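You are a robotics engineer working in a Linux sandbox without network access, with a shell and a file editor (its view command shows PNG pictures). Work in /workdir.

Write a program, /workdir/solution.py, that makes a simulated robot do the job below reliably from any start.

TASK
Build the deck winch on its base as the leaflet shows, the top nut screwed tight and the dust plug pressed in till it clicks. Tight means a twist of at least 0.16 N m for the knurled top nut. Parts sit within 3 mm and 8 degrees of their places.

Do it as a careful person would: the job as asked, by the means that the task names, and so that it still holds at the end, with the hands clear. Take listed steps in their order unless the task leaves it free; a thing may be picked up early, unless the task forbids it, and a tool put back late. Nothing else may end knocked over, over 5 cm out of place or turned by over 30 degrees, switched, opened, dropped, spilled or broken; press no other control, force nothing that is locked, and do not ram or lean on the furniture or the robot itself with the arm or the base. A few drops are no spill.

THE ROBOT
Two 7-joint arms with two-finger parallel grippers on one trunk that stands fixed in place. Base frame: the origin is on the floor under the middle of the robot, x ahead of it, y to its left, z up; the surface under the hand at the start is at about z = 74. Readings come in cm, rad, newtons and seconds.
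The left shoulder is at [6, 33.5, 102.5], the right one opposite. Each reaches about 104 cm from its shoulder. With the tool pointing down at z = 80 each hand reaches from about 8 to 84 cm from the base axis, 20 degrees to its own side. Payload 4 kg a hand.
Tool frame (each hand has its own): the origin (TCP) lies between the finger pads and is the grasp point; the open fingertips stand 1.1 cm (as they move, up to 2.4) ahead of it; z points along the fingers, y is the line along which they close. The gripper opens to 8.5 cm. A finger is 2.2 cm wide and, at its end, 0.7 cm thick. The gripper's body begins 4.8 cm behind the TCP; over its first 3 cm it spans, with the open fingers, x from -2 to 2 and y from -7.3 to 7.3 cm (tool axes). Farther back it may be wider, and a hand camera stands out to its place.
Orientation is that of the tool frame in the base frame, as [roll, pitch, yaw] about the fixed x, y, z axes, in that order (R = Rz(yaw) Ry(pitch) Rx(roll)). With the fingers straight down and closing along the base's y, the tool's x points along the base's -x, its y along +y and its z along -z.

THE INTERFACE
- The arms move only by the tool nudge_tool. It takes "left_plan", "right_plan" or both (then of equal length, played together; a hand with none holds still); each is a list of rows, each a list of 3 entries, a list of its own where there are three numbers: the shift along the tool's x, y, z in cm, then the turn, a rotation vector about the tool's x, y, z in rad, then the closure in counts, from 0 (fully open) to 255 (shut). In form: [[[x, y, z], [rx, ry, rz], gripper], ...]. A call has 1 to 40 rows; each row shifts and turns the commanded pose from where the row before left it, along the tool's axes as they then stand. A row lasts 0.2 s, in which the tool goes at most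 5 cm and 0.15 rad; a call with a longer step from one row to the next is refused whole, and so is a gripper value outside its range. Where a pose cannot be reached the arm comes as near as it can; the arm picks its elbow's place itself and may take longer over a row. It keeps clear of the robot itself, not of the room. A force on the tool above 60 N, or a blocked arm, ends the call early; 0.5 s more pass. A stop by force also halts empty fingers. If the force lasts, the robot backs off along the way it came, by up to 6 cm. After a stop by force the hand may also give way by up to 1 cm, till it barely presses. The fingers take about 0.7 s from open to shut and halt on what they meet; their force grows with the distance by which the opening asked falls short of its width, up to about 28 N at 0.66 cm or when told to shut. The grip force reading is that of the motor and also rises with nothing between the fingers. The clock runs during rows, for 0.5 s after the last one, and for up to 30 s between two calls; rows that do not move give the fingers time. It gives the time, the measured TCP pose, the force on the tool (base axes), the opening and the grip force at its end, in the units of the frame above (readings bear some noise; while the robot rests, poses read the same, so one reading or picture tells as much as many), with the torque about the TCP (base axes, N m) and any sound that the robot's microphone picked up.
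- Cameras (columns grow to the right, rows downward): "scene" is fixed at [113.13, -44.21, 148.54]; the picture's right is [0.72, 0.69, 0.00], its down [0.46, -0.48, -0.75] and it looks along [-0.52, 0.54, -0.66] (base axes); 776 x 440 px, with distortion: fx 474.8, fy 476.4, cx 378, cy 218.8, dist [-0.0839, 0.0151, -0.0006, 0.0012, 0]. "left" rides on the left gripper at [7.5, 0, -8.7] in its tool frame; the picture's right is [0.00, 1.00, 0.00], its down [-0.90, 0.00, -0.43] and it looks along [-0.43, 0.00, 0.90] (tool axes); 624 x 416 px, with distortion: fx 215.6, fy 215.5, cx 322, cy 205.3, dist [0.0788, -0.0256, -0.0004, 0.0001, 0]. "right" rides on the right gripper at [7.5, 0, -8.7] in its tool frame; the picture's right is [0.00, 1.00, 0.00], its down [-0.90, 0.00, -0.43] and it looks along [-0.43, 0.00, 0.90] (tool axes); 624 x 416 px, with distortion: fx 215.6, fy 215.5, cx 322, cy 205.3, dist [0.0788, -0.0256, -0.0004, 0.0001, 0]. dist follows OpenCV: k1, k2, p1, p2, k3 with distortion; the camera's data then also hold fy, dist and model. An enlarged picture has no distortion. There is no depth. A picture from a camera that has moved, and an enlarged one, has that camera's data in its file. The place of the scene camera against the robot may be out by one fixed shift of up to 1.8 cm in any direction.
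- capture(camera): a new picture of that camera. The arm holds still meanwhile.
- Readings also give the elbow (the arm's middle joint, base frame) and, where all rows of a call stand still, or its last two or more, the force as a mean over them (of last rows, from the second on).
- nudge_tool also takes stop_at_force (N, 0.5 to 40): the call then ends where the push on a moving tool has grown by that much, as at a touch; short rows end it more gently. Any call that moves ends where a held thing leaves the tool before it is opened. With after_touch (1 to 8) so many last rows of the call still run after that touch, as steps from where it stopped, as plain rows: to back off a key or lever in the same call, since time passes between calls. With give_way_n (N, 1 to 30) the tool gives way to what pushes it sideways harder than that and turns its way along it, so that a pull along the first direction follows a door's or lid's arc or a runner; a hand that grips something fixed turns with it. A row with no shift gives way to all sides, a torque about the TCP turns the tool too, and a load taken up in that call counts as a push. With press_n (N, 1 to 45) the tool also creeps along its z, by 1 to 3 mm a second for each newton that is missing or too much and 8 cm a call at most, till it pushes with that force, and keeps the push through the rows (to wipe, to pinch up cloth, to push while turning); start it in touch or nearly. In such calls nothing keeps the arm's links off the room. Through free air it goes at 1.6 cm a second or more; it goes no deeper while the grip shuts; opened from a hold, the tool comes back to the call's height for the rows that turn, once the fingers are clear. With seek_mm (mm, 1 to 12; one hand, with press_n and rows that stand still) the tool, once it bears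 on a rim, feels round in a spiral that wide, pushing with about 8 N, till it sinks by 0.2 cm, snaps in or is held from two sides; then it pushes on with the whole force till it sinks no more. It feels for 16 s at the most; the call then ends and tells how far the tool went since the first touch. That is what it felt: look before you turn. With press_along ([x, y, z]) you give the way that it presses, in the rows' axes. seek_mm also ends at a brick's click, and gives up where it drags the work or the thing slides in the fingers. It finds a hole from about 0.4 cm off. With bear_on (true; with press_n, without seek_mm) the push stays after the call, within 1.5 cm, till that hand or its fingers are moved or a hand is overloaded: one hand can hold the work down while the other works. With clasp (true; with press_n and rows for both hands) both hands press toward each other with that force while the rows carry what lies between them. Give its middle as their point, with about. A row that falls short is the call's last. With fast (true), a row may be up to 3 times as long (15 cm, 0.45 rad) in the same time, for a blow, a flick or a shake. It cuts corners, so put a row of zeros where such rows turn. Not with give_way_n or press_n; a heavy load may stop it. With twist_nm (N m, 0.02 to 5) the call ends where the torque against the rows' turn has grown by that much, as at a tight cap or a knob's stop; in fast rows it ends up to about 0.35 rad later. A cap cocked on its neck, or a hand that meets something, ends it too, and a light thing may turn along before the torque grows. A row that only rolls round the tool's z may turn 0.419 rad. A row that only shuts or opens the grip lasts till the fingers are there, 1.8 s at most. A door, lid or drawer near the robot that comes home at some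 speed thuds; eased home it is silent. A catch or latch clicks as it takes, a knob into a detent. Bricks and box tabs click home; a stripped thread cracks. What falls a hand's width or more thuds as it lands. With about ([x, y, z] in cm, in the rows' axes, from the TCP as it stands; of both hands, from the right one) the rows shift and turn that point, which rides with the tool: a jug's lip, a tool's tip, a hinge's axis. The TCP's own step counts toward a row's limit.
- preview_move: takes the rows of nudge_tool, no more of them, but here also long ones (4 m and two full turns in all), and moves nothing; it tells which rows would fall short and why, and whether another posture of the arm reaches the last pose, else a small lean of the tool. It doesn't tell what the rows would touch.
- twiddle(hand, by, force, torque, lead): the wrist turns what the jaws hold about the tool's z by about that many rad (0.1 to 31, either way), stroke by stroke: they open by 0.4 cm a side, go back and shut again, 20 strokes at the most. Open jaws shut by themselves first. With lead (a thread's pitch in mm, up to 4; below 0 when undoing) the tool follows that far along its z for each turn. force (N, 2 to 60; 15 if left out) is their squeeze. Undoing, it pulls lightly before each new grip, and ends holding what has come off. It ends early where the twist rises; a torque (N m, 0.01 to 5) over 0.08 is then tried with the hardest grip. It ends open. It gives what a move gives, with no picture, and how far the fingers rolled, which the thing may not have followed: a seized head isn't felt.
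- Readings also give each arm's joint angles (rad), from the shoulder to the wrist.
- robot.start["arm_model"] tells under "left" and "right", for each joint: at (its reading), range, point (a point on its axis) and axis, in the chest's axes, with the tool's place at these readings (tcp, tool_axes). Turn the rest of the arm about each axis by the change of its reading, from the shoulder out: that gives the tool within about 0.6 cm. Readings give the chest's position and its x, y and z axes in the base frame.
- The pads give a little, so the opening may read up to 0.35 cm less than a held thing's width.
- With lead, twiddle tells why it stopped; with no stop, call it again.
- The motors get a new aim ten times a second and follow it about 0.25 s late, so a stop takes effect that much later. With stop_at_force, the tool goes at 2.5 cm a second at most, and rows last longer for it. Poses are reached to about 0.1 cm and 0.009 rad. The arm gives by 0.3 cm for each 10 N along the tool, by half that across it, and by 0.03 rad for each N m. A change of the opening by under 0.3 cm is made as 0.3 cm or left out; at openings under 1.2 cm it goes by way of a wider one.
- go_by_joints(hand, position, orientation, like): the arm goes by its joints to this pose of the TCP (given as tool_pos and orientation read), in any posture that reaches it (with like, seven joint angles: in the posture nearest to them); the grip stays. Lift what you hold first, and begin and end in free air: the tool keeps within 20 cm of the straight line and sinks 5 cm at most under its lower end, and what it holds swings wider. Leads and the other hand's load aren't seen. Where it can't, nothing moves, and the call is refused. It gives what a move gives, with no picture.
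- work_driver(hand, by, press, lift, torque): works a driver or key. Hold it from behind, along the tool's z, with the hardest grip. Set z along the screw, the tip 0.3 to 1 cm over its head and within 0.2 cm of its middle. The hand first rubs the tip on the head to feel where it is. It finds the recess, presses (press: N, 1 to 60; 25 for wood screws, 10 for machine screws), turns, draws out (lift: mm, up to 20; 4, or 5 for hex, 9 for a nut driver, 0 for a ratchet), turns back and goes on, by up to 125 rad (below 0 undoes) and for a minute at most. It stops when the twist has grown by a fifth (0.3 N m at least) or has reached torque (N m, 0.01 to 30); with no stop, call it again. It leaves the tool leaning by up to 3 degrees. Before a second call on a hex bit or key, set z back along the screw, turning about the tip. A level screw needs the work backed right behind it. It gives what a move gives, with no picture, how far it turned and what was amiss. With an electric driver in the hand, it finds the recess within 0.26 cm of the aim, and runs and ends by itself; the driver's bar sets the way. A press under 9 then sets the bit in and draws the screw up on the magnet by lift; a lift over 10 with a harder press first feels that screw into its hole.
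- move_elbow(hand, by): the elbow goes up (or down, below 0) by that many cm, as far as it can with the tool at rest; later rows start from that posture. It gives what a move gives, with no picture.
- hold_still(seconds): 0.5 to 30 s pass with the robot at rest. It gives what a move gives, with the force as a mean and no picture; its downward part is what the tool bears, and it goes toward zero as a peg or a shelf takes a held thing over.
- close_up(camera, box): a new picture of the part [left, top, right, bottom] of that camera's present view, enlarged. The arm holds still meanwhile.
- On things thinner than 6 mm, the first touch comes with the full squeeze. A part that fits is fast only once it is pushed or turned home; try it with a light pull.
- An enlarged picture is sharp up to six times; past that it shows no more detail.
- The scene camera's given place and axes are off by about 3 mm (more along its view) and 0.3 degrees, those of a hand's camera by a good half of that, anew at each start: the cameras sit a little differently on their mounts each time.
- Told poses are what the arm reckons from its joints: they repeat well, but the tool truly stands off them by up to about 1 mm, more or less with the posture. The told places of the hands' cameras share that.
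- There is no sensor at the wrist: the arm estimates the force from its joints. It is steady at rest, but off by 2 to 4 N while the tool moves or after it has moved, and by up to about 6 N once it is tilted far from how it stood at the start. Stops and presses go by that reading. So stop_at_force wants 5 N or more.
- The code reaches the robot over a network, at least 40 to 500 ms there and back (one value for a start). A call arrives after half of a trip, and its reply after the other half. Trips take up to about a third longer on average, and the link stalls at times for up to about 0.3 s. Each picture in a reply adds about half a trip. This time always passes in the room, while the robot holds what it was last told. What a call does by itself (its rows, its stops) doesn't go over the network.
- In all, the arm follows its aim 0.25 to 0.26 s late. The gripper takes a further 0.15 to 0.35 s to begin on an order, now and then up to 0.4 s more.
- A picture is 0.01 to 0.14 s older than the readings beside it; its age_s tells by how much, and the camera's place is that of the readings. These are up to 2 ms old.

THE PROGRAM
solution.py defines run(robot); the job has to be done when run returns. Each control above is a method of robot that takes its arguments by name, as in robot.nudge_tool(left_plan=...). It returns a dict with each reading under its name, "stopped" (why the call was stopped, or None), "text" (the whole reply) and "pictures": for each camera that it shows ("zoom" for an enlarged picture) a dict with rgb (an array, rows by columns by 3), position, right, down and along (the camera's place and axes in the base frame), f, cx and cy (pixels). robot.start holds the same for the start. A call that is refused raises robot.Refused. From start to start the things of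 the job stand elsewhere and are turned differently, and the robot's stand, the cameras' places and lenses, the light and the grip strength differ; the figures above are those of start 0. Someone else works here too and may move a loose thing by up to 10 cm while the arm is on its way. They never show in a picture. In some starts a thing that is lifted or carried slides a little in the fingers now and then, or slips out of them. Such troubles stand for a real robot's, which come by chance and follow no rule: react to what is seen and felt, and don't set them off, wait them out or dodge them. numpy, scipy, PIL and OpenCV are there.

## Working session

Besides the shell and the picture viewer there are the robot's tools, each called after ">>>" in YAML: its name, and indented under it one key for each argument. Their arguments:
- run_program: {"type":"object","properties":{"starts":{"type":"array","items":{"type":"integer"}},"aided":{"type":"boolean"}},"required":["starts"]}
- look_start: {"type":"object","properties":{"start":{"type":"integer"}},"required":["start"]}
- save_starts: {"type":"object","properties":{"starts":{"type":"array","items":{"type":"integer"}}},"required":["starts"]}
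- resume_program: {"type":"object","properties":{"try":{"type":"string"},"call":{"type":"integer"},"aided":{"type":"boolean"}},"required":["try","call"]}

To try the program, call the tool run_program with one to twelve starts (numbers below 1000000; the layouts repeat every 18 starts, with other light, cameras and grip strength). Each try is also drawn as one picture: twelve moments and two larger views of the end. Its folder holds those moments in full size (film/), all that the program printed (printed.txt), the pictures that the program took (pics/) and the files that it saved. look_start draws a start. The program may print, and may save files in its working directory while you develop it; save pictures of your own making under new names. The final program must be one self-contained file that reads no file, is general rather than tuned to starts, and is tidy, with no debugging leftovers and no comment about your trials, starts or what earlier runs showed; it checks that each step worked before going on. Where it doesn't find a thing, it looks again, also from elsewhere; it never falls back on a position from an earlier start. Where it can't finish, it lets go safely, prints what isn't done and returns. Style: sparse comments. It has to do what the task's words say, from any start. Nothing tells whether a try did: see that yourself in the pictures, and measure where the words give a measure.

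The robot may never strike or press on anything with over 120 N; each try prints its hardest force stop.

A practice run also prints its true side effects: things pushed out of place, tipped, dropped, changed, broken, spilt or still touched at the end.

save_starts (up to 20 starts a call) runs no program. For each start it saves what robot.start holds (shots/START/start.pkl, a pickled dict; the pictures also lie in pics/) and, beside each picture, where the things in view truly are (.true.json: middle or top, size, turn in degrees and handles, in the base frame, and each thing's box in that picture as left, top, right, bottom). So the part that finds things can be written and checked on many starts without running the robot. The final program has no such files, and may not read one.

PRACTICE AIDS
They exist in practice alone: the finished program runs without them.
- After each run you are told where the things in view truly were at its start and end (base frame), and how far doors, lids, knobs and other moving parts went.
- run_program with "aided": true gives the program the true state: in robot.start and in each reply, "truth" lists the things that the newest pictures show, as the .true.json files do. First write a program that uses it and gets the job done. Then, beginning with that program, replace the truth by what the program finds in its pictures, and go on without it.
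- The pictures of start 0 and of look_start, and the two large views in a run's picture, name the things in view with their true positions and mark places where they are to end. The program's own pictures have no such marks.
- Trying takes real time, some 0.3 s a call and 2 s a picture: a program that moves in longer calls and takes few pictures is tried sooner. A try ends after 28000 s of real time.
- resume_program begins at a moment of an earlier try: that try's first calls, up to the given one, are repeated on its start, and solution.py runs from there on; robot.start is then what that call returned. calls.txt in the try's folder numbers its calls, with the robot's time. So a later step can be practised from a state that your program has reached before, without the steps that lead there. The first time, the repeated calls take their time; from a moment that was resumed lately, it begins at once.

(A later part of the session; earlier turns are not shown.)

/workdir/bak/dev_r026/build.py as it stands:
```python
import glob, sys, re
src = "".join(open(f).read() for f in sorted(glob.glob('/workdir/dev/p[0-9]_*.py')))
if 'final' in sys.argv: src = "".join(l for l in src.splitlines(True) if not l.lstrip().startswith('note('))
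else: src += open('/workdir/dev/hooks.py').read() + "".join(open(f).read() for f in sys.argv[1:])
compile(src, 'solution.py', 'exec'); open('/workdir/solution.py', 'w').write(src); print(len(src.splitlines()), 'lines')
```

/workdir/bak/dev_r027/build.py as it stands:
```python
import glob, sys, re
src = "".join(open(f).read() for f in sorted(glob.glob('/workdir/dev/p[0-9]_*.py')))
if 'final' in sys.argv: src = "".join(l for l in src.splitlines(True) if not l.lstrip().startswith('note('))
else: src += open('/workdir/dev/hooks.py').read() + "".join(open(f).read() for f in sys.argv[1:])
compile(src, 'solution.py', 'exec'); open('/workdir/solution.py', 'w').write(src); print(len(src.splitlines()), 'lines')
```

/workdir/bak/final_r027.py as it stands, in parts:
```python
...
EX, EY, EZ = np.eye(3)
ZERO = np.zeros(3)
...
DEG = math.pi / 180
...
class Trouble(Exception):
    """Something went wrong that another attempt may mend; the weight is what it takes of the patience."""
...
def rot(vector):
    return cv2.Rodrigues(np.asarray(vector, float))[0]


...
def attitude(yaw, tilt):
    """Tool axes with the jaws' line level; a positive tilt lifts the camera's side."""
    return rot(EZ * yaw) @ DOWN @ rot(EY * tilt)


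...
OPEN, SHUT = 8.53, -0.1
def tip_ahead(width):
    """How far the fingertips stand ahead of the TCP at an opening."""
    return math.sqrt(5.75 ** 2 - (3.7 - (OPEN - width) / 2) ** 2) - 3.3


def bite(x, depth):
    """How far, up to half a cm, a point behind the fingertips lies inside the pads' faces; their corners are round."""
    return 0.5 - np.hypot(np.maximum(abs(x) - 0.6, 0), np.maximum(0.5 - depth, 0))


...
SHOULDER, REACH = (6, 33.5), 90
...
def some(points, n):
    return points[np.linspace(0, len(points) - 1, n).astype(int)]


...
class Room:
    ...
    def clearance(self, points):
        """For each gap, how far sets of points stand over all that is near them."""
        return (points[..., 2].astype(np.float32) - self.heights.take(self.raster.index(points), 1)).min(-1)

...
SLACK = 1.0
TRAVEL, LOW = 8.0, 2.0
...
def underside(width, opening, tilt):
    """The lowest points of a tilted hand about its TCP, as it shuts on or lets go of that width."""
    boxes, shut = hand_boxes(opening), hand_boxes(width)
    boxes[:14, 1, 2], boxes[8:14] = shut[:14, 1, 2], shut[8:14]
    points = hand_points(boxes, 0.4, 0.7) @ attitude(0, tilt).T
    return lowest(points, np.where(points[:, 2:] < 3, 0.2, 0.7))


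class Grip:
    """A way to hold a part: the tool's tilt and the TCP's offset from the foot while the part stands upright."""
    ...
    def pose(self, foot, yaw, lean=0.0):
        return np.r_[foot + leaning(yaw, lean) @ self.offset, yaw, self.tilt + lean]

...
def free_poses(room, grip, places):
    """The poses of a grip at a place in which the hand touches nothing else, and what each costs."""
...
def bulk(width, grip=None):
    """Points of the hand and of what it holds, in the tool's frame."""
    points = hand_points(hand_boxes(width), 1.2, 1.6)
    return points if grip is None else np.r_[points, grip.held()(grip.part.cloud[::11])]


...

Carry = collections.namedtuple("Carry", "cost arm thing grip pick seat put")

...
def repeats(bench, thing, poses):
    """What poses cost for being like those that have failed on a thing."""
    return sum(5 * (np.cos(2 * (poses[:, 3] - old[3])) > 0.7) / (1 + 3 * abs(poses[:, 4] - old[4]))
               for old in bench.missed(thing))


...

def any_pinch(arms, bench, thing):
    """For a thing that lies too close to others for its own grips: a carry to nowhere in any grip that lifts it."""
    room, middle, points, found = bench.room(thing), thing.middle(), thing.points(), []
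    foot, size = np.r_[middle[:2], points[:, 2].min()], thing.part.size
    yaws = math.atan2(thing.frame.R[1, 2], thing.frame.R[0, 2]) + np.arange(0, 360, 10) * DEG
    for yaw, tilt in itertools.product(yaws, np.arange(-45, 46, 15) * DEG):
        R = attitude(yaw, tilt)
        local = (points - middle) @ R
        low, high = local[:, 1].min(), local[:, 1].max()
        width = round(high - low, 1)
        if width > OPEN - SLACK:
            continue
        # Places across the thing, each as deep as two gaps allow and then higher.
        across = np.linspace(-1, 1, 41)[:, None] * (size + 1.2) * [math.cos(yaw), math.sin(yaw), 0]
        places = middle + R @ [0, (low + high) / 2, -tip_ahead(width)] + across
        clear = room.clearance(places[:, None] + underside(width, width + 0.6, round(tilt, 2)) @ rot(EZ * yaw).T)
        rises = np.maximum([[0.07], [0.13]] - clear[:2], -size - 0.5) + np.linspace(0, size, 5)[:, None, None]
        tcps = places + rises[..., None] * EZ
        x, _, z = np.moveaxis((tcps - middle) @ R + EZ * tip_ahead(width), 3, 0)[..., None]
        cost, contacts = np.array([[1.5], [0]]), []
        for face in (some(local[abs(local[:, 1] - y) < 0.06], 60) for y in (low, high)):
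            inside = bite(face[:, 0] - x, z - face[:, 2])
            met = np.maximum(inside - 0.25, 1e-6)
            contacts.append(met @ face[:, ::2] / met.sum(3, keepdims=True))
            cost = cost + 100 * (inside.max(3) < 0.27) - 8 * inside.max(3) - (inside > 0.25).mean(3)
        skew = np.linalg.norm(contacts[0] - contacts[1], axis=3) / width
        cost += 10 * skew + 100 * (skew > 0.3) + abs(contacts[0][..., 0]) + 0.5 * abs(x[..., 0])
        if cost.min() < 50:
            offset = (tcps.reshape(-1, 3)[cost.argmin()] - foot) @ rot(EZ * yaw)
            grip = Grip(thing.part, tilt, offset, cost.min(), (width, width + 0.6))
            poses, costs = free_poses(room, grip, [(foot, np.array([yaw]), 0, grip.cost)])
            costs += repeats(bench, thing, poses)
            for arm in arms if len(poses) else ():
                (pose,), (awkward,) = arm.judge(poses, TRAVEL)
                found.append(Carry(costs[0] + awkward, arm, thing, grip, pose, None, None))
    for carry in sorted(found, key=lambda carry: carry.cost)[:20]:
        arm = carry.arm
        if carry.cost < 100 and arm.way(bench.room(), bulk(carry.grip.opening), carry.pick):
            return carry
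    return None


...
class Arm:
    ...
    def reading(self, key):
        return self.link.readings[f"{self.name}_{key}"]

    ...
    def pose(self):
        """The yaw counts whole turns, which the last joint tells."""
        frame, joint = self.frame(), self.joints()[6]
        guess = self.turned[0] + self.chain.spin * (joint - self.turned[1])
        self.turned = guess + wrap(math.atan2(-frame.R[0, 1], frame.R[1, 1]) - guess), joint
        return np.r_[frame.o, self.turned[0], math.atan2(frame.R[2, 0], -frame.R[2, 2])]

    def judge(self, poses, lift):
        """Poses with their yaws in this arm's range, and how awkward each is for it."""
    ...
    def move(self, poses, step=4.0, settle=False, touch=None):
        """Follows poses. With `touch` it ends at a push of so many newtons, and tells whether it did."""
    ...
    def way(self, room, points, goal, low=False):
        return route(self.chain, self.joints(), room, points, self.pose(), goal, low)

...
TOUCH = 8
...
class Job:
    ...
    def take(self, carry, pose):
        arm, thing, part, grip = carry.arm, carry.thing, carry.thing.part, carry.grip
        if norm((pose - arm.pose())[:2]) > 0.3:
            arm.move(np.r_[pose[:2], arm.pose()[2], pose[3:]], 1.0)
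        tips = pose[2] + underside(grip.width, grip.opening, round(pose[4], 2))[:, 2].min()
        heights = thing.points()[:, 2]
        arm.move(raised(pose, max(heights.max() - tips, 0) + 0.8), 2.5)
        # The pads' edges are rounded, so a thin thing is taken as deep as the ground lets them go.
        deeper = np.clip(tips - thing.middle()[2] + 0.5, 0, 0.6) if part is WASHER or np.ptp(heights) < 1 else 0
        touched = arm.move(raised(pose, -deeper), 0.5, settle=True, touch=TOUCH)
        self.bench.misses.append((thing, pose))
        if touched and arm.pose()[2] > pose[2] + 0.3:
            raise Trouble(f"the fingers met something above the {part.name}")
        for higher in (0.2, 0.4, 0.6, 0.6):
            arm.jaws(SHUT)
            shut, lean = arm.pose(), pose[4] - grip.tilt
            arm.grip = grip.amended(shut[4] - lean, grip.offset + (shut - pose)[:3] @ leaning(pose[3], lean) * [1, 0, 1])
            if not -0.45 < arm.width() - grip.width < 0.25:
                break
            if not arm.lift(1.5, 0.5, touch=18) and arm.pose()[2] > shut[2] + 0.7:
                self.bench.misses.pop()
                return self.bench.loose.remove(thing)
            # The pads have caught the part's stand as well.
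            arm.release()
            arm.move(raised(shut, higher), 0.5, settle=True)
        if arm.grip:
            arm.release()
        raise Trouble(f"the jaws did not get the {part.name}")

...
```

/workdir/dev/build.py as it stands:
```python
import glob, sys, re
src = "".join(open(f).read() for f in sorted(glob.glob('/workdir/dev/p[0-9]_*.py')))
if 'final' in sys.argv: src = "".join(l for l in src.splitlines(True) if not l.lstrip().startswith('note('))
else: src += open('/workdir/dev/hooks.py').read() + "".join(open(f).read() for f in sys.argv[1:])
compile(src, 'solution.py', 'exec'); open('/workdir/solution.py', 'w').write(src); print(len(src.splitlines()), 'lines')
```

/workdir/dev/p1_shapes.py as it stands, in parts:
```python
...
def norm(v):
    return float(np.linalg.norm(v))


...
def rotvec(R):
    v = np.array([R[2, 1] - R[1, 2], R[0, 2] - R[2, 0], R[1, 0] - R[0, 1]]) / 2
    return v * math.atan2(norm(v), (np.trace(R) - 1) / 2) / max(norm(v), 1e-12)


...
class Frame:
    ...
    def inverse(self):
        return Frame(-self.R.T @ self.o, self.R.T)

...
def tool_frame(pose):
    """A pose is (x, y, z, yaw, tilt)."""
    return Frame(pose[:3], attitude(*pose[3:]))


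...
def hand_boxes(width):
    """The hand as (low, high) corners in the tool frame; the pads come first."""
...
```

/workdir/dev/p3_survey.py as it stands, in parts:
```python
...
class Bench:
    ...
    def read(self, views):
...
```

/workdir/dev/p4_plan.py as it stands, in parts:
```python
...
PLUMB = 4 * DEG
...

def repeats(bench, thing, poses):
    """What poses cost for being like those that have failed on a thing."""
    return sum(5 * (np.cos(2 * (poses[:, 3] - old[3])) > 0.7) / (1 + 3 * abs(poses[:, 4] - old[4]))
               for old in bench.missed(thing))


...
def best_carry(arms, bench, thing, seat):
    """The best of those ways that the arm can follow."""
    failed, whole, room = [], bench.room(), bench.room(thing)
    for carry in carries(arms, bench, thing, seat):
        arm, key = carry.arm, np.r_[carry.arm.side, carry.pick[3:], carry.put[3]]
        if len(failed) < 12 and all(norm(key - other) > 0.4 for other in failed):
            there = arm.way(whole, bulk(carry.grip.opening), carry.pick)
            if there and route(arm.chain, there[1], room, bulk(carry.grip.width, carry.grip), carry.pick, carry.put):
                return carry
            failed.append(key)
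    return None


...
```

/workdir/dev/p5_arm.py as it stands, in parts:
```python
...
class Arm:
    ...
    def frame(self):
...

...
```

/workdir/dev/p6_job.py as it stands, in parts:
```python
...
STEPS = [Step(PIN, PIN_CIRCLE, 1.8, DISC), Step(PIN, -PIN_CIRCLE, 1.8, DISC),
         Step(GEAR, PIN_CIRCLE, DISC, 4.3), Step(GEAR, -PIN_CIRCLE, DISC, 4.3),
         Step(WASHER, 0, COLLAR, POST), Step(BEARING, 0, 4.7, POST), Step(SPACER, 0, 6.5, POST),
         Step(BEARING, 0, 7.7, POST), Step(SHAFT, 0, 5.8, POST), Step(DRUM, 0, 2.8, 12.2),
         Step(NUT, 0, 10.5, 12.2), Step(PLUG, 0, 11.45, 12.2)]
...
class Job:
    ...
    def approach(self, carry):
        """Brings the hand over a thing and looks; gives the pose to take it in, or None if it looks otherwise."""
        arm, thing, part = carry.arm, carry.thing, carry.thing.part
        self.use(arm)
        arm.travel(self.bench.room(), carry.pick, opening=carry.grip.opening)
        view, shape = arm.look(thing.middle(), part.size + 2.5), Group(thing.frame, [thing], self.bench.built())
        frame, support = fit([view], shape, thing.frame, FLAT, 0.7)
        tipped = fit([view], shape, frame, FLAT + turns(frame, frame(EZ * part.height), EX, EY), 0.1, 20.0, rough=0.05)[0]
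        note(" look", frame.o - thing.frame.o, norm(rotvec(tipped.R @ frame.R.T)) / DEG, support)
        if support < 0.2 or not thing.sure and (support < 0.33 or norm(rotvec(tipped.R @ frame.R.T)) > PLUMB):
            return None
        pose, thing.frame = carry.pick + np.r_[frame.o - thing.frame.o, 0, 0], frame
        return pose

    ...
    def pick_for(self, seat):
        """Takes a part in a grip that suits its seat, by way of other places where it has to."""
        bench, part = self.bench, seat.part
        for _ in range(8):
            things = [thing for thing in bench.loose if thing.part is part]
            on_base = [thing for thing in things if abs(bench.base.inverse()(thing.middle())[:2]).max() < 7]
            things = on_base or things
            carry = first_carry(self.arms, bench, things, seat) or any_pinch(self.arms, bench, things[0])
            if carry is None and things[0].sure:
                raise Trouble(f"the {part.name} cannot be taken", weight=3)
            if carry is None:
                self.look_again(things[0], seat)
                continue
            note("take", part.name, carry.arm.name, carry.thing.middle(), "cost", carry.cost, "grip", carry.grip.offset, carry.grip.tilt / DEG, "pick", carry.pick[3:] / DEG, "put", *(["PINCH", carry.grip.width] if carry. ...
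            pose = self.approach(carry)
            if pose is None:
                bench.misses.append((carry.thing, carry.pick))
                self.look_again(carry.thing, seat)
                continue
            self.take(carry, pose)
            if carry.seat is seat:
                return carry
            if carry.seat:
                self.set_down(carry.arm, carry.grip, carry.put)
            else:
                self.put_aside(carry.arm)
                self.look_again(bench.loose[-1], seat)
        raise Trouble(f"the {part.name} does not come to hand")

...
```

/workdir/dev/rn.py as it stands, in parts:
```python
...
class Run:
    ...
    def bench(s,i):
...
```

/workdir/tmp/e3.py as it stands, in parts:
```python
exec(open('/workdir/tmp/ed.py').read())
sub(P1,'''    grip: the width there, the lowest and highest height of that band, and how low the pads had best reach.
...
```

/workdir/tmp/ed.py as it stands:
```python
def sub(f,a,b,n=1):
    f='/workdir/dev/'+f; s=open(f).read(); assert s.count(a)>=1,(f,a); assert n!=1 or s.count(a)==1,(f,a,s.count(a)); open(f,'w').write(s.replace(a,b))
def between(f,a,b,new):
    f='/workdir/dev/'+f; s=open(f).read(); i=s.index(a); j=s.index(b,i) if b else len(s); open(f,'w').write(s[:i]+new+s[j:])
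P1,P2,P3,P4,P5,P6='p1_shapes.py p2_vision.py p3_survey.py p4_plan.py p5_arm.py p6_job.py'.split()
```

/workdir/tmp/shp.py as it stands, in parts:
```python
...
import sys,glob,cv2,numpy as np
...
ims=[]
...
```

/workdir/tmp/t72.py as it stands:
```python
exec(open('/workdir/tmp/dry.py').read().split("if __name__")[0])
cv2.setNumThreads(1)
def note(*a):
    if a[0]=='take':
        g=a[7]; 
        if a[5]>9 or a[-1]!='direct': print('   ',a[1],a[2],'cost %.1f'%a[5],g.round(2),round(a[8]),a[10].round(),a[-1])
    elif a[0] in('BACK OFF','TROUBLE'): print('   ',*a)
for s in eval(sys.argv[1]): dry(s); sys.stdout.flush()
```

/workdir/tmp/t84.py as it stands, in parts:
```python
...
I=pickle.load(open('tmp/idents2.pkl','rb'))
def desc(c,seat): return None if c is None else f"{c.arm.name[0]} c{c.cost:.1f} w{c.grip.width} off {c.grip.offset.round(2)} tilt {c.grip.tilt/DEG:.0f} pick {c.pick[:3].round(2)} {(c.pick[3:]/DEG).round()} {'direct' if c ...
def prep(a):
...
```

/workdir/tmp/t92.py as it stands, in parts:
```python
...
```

```bash
cd /workdir && python3 - <<'E'
exec(open('/workdir/tmp/ed.py').read())
sub(P6,"""        if support < 0.2 or not thing.sure and (support < 0.33 or norm(rotvec(tipped.R @ frame.R.T)) > PLUMB):
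            return None
""","""        plain = support > (0.33 if part.two_way else 0.45) and norm(rotvec(tipped.R @ frame.R.T)) < PLUMB
        if not (plain or thing.sure and support > 0.2):
            return None
""")
E
cat tmp/t73.py; python3 tmp/t73.py 2>&1 | tail -70
```

```text
import re,glob
for f in sorted(glob.glob('runs/02[3-9]_*/notes.txt')+glob.glob('runs/03*/notes.txt')):
    L=open(f).read().splitlines()
    for i,l in enumerate(L):
        m=re.match(r'\[(\d+)\] take (gear pin) (left|right) (\[.*?\]) cost (\S+) grip \[(.*?)\] (\S+) pick \[(.*?)\]',l)
        if not m or 'PINCH' in l: continue
        tilt=float(m[7]); pick=float(m[8].split()[1])
        if abs(tilt-pick)<30: continue
        prev=[k for k in L[max(0,i-4):i] if 'identify' in k]
        out=[]
        for k in L[i+1:i+30]:
            if '] take' in k or 'identify' in k or 'survey' in k: break
            if any(w in k for w in ('shut','TROUBLE','hold','down')): out.append(re.sub(r'\s+',' ',k.split(']',1)[1])[:48])
        print(f[5:-10],m[1],m[4],'grip',m[6],tilt,pick,'\n    ',prev and prev[-1].split('->')[1][:110],'\n    ','|'.join(out)[:260])
023_start4 356 [55.26 10.04 75.74] grip -0.85  0.    3.72 -12.0 20.6 
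      0.02 [34.15 48.47 75.34] 50 true [((49.3, -9.4, 76.6), 0), ((62.0, -9.0, 77.0), 0)] 
     
026_start50 362 [54.12 16.64 74.32] grip -1.71  0.    3.63 -36.0 41.5 
      0.19 [54.12 16.64 74.32] 78 true [((68.0, 15.1, 77.0), 0), ((54.2, 16.6, 74.4), 90)] 
      down [-0.04 0.09 0.02 0. 0. ] False [-1.2, 1.3,| shut 0.79 [-0.04 0.09 0.02 0. 0. ] [-1.2, 1.1, | TROUBLE induced drop [68.02 3.98 85.65]
026_start51 427 [ 57.74 -30.63  74.84] grip -1.45  0.    3.45 -48.0 19.76 
      0.22 [ 57.74 -30.63  74.84] 68 true [((57.8, -30.7, 74.4), 90), ((57.0, -13.9, 77.0), 0)] 
      down [-0.02 -0.03 0.01 0. -0. ] False [-1.9, 1.| shut 0.00 [ 0.03 -0.01 0.14 0. -0.01] [-1.2, 2.| TROUBLE the jaws did not get the gear pin None
026_start51 1688 [ 57.85 -30.79  74.85] grip 1.69 0.   3.19 60.0 -7.28 
      0.14 [ 57.85 -30.79  74.85] 67 true [((57.8, -30.7, 74.4), 90), ((57.0, -13.9, 77.0), 0)] 
      down [ 0.02 -0.03 0.02 -0. -0. ] False [-0.4, 0| shut 0.00 [ 0.02 -0.03 0.02 -0. -0. ] [-0.3, 0.| TROUBLE the jaws did not get the gear pin None
026_start53 1176 [36.13 -8.67 74.61] grip -1.68  0.    3.45 -48.0 33.36 
      0.21 [36.13 -8.67 74.61] 81 true [((57.0, -4.0, 77.0), 0), ((36.1, -8.8, 74.4), 90)] 
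      down [ 0.05 0.06 0.05 -0. -0. ] False [-1.5, -0| shut 0.00 [-0.05 0.14 0.2 -0. -0. ] [-4.1, 0.5,| TROUBLE the jaws did not get the gear pin None
026_start53 1819 [42.76  3.45 74.74] grip -1.45  0.    3.45 -48.0 26.28 
      0.22 [42.76  3.45 74.74] 74 true [((57.0, -4.0, 77.0), 0), ((42.8, 3.3, 74.4), 90)] 
      down [ 0. 0. 0.01 0.01 -0. ] False [-3.2, 1.0, | shut 0.00 [-0.04 0.17 0.26 0.01 -0. ] [-3.7, 1.| TROUBLE the jaws did not get the gear pin None
026_start54 475 [53.26 12.15 74.76] grip -1.45  0.    3.45 -48.0 24.62 
      0.19 [53.26 12.15 74.76] 73 true [((68.0, 15.1, 77.0), 0), ((53.5, 12.1, 74.4), 90)] 
      down [ 0.04 0.01 0.08 0. -0. ] False [0.3, -2.9| shut 0.00 [0.11 0.04 0.33 0. 0. ] [-0.4, -2.8, | TROUBLE the jaws did not get the gear pin None
026_start54 949 [53.5  12.35 74.8 ] grip -1.11  0.    3.72 -24.0 46.33 
      0.14 [53.5  12.35 74.8 ] 70 true [((68.0, 15.1, 77.0), 0), ((53.5, 12.3, 74.4), 90)] 
      down [-0. 0.05 0. 0. -0. ] False [3.0, 0.7, 3.6| shut 0.80 [ 0.01 0.05 0. 0. -0. ] [3.1, 0.7, 3.| TROUBLE induced drop [67.57 4.8 81.56]
026_start54 1600 [51.44 -8.28 74.6 ] grip 1.86 0.   3.19 60.0 -21.62 
      0.21 [51.44 -8.28 74.6 ] 82 true [((68.0, 15.1, 77.0), 0), ((51.4, -8.3, 74.4), 90)] 
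      down [ 0.03 -0.03 -0.03 0. -0. ] False [2.9, -1| shut 0.00 [0.13 0.04 0.17 0. 0. ] [3.4, -1.0, 4| TROUBLE the jaws did not get the gear pin None
026_start55 274 [37.17 -8.37 74.83] grip -1.14  0.    3.63 -36.0 32.67 
      0.18 [37.17 -8.37 74.83] 69 true [((37.0, -8.3, 74.4), 90), ((57.0, -3.9, 77.0), 0)] 
      down [-0.02 0.03 0.01 0. 0. ] False [-1.4, 2.8,| shut 0.00 [ 0.06 0.14 0.16 0. -0. ] [-0.6, 3.0,| TROUBLE the jaws did not get the gear pin None
026_start55 875 [43.75  1.93 74.77] grip -1.68  0.    3.45 -48.0 24.44 
      0.16 [43.75  1.93 74.77] 72 true [((43.6, 2.1, 74.4), 90), ((57.0, -3.9, 77.0), 0)] 
     
026_start55 1273 [43.8   1.97 74.75] grip -1.43  0.    3.63 -36.0 37.84 
      0.12 [43.8   1.97 74.75] 74 true [((43.7, 2.1, 74.4), 90), ((57.0, -3.9, 77.0), 0)] 
      down [-0.03 0.01 0.02 0. 0. ] False [0.4, 2.3, | shut 0.00 [-0.04 -0. 0.15 -0. 0. ] [0.1, 2.6, 0| TROUBLE the jaws did not get the gear pin None
026_start58 121 [47.9  -2.17 74.67] grip -1.43  0.    3.63 -36.0 42.17 
     [] 
      down [-0.03 -0. 0.02 0. -0. ] False [1.1, 4.1, | shut 0.00 [-0.03 -0. 0.01 0. -0. ] [1.6, 4.0, 1| TROUBLE the jaws did not get the gear pin None
```

```bash
cd /workdir
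python3 - <<'E'
exec(open('/workdir/tmp/ed.py').read())
sub(P4,'''Carry = collections.namedtuple("Carry", "cost arm thing grip pick seat put")''',
'''Carry = collections.namedtuple("Carry", "cost arm thing grip pick seat put slide", defaults=[None] * 3)''')
between(P4,"def any_pinch(",None,'''def any_pinch(arms, bench, thing):
    """For a thing that lies too close to others for its own grips: a carry to nowhere in any grip that lifts it.

    Where it lies against a wall, the fingers come down off the wall and slide up to it.
    """
    room, middle, points, found = bench.room(thing), thing.middle(), thing.points(), []
    foot, size = np.r_[middle[:2], points[:, 2].min()], thing.part.size
    yaws = math.atan2(thing.frame.R[1, 2], thing.frame.R[0, 2]) + np.arange(0, 360, 10) * DEG
    for yaw, tilt in itertools.product(yaws, np.arange(-45, 46, 15) * DEG):
        R, ahead = attitude(yaw, tilt), rot(EZ * yaw) @ EX
        local = (points - middle) @ R
        low, high = local[:, 1].min(), local[:, 1].max()
        width = round(high - low, 1)
        if width > OPEN - SLACK:
            continue
        # Places across the thing, each as deep as two gaps allow and then higher.
        across = np.linspace(-1, 1, 41)[:, None] * (size + 1.2) * ahead
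        places = middle + R @ [0, (low + high) / 2, -tip_ahead(width)] + across
        clear = room.clearance(places[:, None] + underside(width, width + 0.6, round(tilt, 2)) @ rot(EZ * yaw).T)
        rises = np.maximum([[0.07], [0.13]] - clear[:2], -size - 0.5) + np.linspace(0, size, 5)[:, None, None]
        tcps = places + rises[..., None] * EZ
        for slide in (0, -0.6, 0.6):
            cost = pinch_costs(local, (tcps + slide * ahead - middle) @ R, width) + [[1.5], [0]] + 8 * abs(slide)
            if cost.min() < 50:
                offset = (tcps.reshape(-1, 3)[cost.argmin()] - foot) @ rot(EZ * yaw)
                grip = Grip(thing.part, tilt, offset, cost.min(), (width, width + 0.6))
                poses, costs = free_poses(room, grip, [(foot, np.array([yaw]), 0, grip.cost)])
                costs += repeats(bench, thing, poses)
                for arm in arms if len(poses) else ():
                    (pose,), (awkward,) = arm.judge(poses, TRAVEL)
                    found.append(Carry(costs[0] + awkward, arm, thing, grip, pose, slide=slide * ahead))
    for carry in sorted(found, key=lambda carry: carry.cost)[:20]:
        arm = carry.arm
        if carry.cost < 100 and arm.way(bench.room(), bulk(carry.grip.opening), carry.pick):
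            return carry
    return None
''')
sub(P4,"def any_pinch(",'''def pinch_costs(points, tcps, width):
    """How badly the pads would hold a thing's points from each of several TCPs, all in the tool's axes."""
    x, _, z = np.moveaxis(tcps + EZ * tip_ahead(width), -1, 0)[..., None]
    cost, contacts = 0.5 * abs(x[..., 0]), []
    for y in (points[:, 1].min(), points[:, 1].max()):
        face = some(points[abs(points[:, 1] - y) < 0.06], 60)
        inside = bite(face[:, 0] - x, z - face[:, 2])
        met = np.maximum(inside - 0.25, 1e-6)
        contacts.append(met @ face[:, ::2] / met.sum(-1, keepdims=True))
        cost += 100 * (inside.max(-1) < 0.27) - 8 * inside.max(-1) - (inside > 0.25).mean(-1)
    skew = np.linalg.norm(contacts[0] - contacts[1], axis=-1) / width
    return cost + 10 * skew + 100 * (skew > 0.3) + abs(contacts[0][..., 0])


def any_pinch(''')
sub(P6,'''            raise Trouble(f"the fingers met something above the {part.name}")
''','''            raise Trouble(f"the fingers met something above the {part.name}")
        if norm(carry.slide):
            arm.move(arm.pose() + np.r_[carry.slide + 0.1 * EZ, 0, 0], 0.15, settle=True, touch=TOUCH - 1)
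            note(" slide", carry.slide, arm.pose() - pose, arm.reading("contact_force"))
''')
sub(P4,'defaults=[None] * 3)','defaults=(None, None, ZERO))')
sub(P6,'''["PINCH", carry.grip.width]''','''["PINCH", carry.grip.width, carry.slide]''')
E
sed -i "s/{'direct' if c.seat is seat else 'PINCH' if/{'direct' if c.seat is seat else 'PINCH %s'%c.slide.round(1) if/" tmp/t84.py
(timeout 550 python3 tmp/t84.py 48:79 48:172 57:144 > tmp/o1.txt 2>&1 &
timeout 550 python3 tmp/t84.py 58:173 58:182 52:587 > tmp/o2.txt 2>&1; wait); cat tmp/o1.txt tmp/o2.txt
```

```text
48:79 0.22 [49.56 -3.61 74.48] 90 [([49.3, -3.6, 74.4], 90)]
    r c0.3 w2.5 off [ 1.23 -0.    2.48] tilt 0 pick [48.34 -3.73 76.56] [-175.    0.] PINCH [ 0.6  0.1 -0. ] 5 1
48:172 0.19 [49.51 -3.58 74.48] 90 [([49.3, -3.6, 74.4], 90)]
    r c-3.1 w2.5 off [1.23 0.   2.54] tilt 0 pick [48.29 -3.63 76.62] [-177.    0.] PINCH [ 0.6  0.  -0. ] 6 1
57:144 0.12 [54.58 -8.79 74.47] 90 [([54.3, -8.8, 74.4], 90)]
    None 7 1
58:173 0.17 [53.27  5.17 74.44] 90 [([53.1, 5.2, 74.4], 90)]
    l c3.2 w2.5 off [0.98 0.   2.73] tilt 0 pick [52.29  5.28 76.77] [174.   0.] PINCH [ 0.6 -0.1 -0. ] 5 1
58:182 0.19 [53.17  5.17 74.44] 90 [([53.1, 5.2, 74.4], 90)]
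    l c2.2 w2.6 off [1.35 0.   2.47] tilt 0 pick [51.82  5.17 76.51] [180.   0.] PINCH [ 0.6  0.  -0. ] 6 1
52:587 0.19 [50.88 23.65 78.42] 122 [([50.8, 23.6, 78.2], 122)]
    l c6.3 w5.8 off [0.81 0.   5.18] tilt 105 pick [52.22 22.34 78.19] [136. -17.] relay [53. 14. 80.] 114 put [90. -9.] 4 0
```

```bash
cd /workdir && python3 - <<'E'
exec(open('/workdir/tmp/ed.py').read())
sub(P4,'''def repeats(bench''','''def grazes(thing, grip, pose):
    """Whether the open hand would touch a thing itself on its way down to a pose."""
    points = tool_frame(pose).inverse()(some(thing.points(), 300) - np.arange(0, 8, 0.7)[:, None, None] * EZ)
    return any(((points > low - 0.15) & (points < high + 0.15)).all(2).any() for low, high in hand_boxes(grip.opening))


def repeats(bench''')
sub(P4,'''        if len(failed) < 12 and all(norm(key - other) > 0.4 for other in failed):
            there''','''        untried = len(failed) < 12 and all(norm(key - other) > 0.4 for other in failed)
        if untried and not (grazes(thing, carry.grip, carry.pick) or grazes(seat, carry.grip, carry.put)):
            there''')
E
(timeout 550 python3 tmp/t84.py 52:587 52:708 > tmp/o1.txt 2>&1; timeout 400 python3 tmp/t90.py "[(11,180),(11,50),(0,90),(8,85.4)]" "range(3)" >> tmp/o1.txt 2>&1 &
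timeout 550 python3 tmp/t90.py "[(9,114),(9,180),(2,90),(5,90),(10,90),(4,0)]" "range(3)" > tmp/o2.txt 2>&1; wait); cat tmp/o1.txt tmp/o2.txt; grep -n "take drum" -A6 runs/026_start52/notes.txt | cut -c1-200 | tail -32
```

```text
52:587 0.19 [50.88 23.65 78.42] 122 [([50.8, 23.6, 78.2], 122)]
    l c7.9 w5.8 off [1.45 0.   5.42] tilt 90 pick [52.62 21.96 78.6 ] [136. -32.] relay [53. 14. 80.] 114 put [ 90. -24.] 4 0
52:708 0.15 [48.14 19.06 78.12] 114 [([48.1, 19.0, 78.0], 114)]
    l c2.0 w5.8 off [1.02 0.   5.95] tilt 105 pick [50.79 18.68 78.04] [172.  -9.] relay [53.  7. 80.] 114 put [270.  -9.] 8 0
0 L 15 dust plug 180 [43. -6.] l c7.2 w2.5 pick [75. 60.] relay 90 put -29 | r c3.6 w2.5 pick [-270.   30.] direct put -59 4s
1 L 8 dust plug 180 [61.  7.] l c7.2 w2.5 pick [75. 60.] relay 90 put -29 | r c3.5 w2.5 pick [-270.   30.] direct put -59 4s
2 L 15 dust plug 180 [45. -6.] r c7.1 w2.5 pick [-90.  60.] relay 90 put -29 | r c3.5 w2.5 pick [-90.  30.] direct put -59 6s
0 L 15 dust plug 50 [43. -6.] r c1.9 w2.5 pick [-83. -38.] direct put 12 0s
1 L 8 dust plug 50 [61.  7.] l c3.6 w2.5 pick [162.  -2.] direct put 48 0s
2 L 15 dust plug 50 [45. -6.] r c1.8 w2.5 pick [-73. -38.] direct put 12 0s
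0 L 15 gear pin 90 [ 42. -11.] r c15.3 w0.8 pick [-83.  54.] direct put -36 0s
1 L 8 gear pin 90 [64. -1.] r c15.9 w0.8 pick [-198.   54.] direct put -36 0s
2 L 15 gear pin 90 [45. -9.] r c19.6 w0.8 pick [-245.   54.] direct put -36 0s
0 L 15 drive shaft 85.4 [ 52. -32.] r c3.5 w2.2 pick [-263.   25.] direct put -59 0s
1 L 8 drive shaft 85.4 [72.  2.] r c3.9 w2.2 pick [-198.   35.] relay 85 put 34 | r c3.6 w2.2 pick [-180.  -25.] direct put 59 3s
2 L 15 drive shaft 85.4 [ 47. -29.] r c3.4 w2.2 pick [-253.   25.] direct put -59 0s
0 L 15 drum 114 [ 60. -43.] r c3.4 w5.8 pick [-263.   54.] direct put -59 0s
1 L 8 drum 114 [ 59. -27.] r c2.1 w5.8 pick [-18.   9.] relay 114 put 9 | r c3.3 w5.8 pick [-90.  54.] direct put -59 6s
2 L 15 drum 114 [ 59. -41.] r c3.8 w5.8 pick [-253.   54.] direct put -59 0s
0 L 15 drum 180 [ 60. -43.] NONE 3s
1 L 8 drum 180 [ 59. -27.] NONE 3s
2 L 15 drum 180 [ 59. -41.] NONE 3s
0 L 15 gear 90 [ 72. -17.] r c3.8 w2.8 pick [-83.  42.] direct put -48 0s
1 L 8 gear 90 [72.  1.] r c6.4 w2.8 pick [-198.   42.] direct put -48 0s
2 L 15 gear 90 [ 69. -18.] r c4.7 w2.8 pick [-73.  42.] direct put -48 0s
0 L 15 roller bearing 90 [55. -5.] r c3.4 w3.6 pick [-263.   30.] direct put -59 0s
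1 L 8 roller bearing 90 [48.  2.] r c3.1 w3.6 pick [-198.  -30.] direct put 59 0s
2 L 15 roller bearing 90 [56. -6.] r c2.9 w3.6 pick [-253.   42.] direct put -48 0s
0 L 15 top nut 90 [ 42. -20.] r c3.1 w4.5 pick [-83.  54.] direct put -36 0s
1 L 8 top nut 90 [47. -6.] r c3.3 w4.5 pick [-18.  30.] direct put -59 0s
2 L 15 top nut 90 [ 44. -17.] r c3.3 w4.5 pick [-253.   42.] direct put -48 0s
0 L 15 thrust washer 0 [59. -1.] r c7.7 w4.4 pick [-60.   0.] direct put 0 0s
1 L 8 thrust washer 0 [63.  2.] r c8.1 w4.4 pick [-60.   0.] direct put 0 0s
2 L 15 thrust washer 0 [57.  7.] r c8.1 w4.4 pick [-60.   0.] direct put 0 0s
142-[455] DROP drum from [-1.28  1.63 13.51] tip 7.65
143-[456] TROUBLE induced drop [68.03  6.95 94.02]
144-[484] survey [('top nut', [46.9, 26.4, 74.1]), ('dust plug', [54.1, -14.3, 74.1])]
--
187:[587] take drum left [50.88 23.65 78.42] cost 6.34 grip [0.81 0.   5.18] 105.00 pick [135.58 -17.47] put [52.6   8.9  80.19] [90. 15.] 
188-[589]  look [ 0.11 -0.06  0.  ] 1.63 0.38
189-[591]  down [ 0.06 -0.11  5.68  0.   -0.  ] True [0.4, -1.1, 4.4] deeper 0
190-[591] TROUBLE the fingers met something above the drum None
191-[595]   * move_elbow None {'left hand out of reach, approached as far as the arm can': 'row 1'}
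192-[595] elbow left 15.01 [-0.99  0.28 -0.8   1.58  0.19  1.37  2.26]
193-[621] survey [('top nut', [46.6, 29.7, 74.1]), ('dust plug', [54.0, -14.2, 74.1])]
--
241:[724] take drum left [48.02 18.85 78.37] cost 2.30 grip [1.02 0.   5.95] 105.00 pick [174.91 -13.37] put [52.6  13.08 80.4 ] [270.  15.] 
242-[726]  look [ 0.17 -0.24  0.  ] 2.05 0.26
243-[728]  down [-0.11  0.06 -0.05 -0.   -0.  ] False [-1.2, -0.5, 3.0] deeper 0
244-[729]  shut 5.68 [-0.11  0.01 -0.07 -0.   -0.  ] [1.4, -0.5, 2.1]
245-[734]  hold [-1.84  0.    0.22] 14.41 0.60 0.21
246-[736]  set down [-0.03  0.03 -0.2 ] [-0.9, -0.2, -0.3]
247:[738] take drum left [52.57 10.63 79.38] cost 2.32 grip [-0.61  0.    6.62] -48.00 pick [90. 42.] put [67.65  6.54 83.5 ] [ 45. -48.] direct
248-[741]  look [0.72 0.23 0.  ] 0.51 0.12
249-[744]   * move_elbow None {'left hand out of reach, approached as far as the arm can': 'row 1'}
250-[744] elbow left 10.67 [-0.06  0.62 -0.29  1.69 -0.37  0.81  1.65]
251-[749]   * move_elbow None {'left hand out of reach, approached as far as the arm can': 'row 1'}
252-[749] elbow left 9.46 [ 0.53  0.65  0.28  1.49 -0.29  1.06 -1.19]
253-[749] identify drum at [53. 11. 79.] -> 0.38 [52.51 11.94 78.14] 115 true [((52.4, 11.9, 78.0), 114)]
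254:[749] take drum left [52.51 11.94 78.14] cost 3.18 grip [-0.91  0.    6.67] -60.00 pick [90.48 55.01] put [67.44  6.33 83.54] [ 45. -60.] direct
255-[751]  look [-0.03  0.02  0.  ] 1.10 0.48
256-[753]  down [-0.04  0.13 -0.05  0.    0.  ] False [-0.8, -0.4, 2.3] deeper 0
257-[754]  shut 5.60 [-0.01  0.14 -0.03  0.    0.  ] [-1.2, -0.3, 1.9]
258-[759]  hold [ 0.28 -0.01  0.03] -0.93 0.64 0.64
259-[759]  base [0. 0. 0.] 0.00
260-[762]  sink [ 0.05 -0.06  0.  ] False [-0.7, 0.3, 4.2] 5.60
```

```bash
cd /workdir && (timeout 550 python3 tmp/t72.py "range(0,9)" > tmp/o1.txt 2>&1 &
timeout 550 python3 tmp/t72.py "range(9,18)" > tmp/o2.txt 2>&1; wait); cat tmp/o1.txt tmp/o2.txt | grep -v elbow; cat > dev/h_pins.py <<'E'
# practice only: the pins alone, each dropped once
PATIENCE, DROP_SHARE = 5, {0: 1, 1: 1}
del STEPS[2:]
E
python3 dev/build.py dev/h_drop.py dev/h_pins.py && cp -r dev bak/dev_r028
```

```text
layout 0 calls 243 clock 444 cpu 8.1
layout 1 calls 247 clock 450 cpu 7.4
layout 2 calls 245 clock 447 cpu 7.1
layout 3 calls 250 clock 468 cpu 7.6
    gear right cost 12.0 [0.74 0.   2.66] 33 [-150.   33.] direct
layout 4 calls 250 clock 461 cpu 8.7
layout 5 calls 241 clock 426 cpu 7.2
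    gear left cost 0.9 [0.   0.   2.64] 0 [60.  0.] 
layout 6 calls 267 clock 497 cpu 9.0
layout 7 calls 245 clock 443 cpu 6.8
    gear right cost 11.6 [0.98 0.   2.57] 41 [-135.   41.] direct
layout 8 calls 245 clock 437 cpu 7.1
layout 9 calls 246 clock 445 cpu 7.7
    gear right cost 1.2 [0.39 0.   2.72] 12 [-240.   12.] 
    gear right cost 11.2 [0.74 0.   2.66] 33 [-150.   33.] direct
layout 10 calls 261 clock 476 cpu 10.2
layout 11 calls 241 clock 417 cpu 6.8
layout 12 calls 246 clock 452 cpu 7.1
layout 13 calls 244 clock 440 cpu 7.4
layout 14 calls 250 clock 460 cpu 8.1
layout 15 calls 242 clock 424 cpu 7.0
    gear left cost 11.4 [0.74 0.   2.66] 33 [120.  33.] direct
    gear left cost 7.0 [-0.29  0.    3.14] 12 [180.  12.] 
layout 16 calls 259 clock 468 cpu 9.3
layout 17 calls 241 clock 426 cpu 6.8
1893 lines
```

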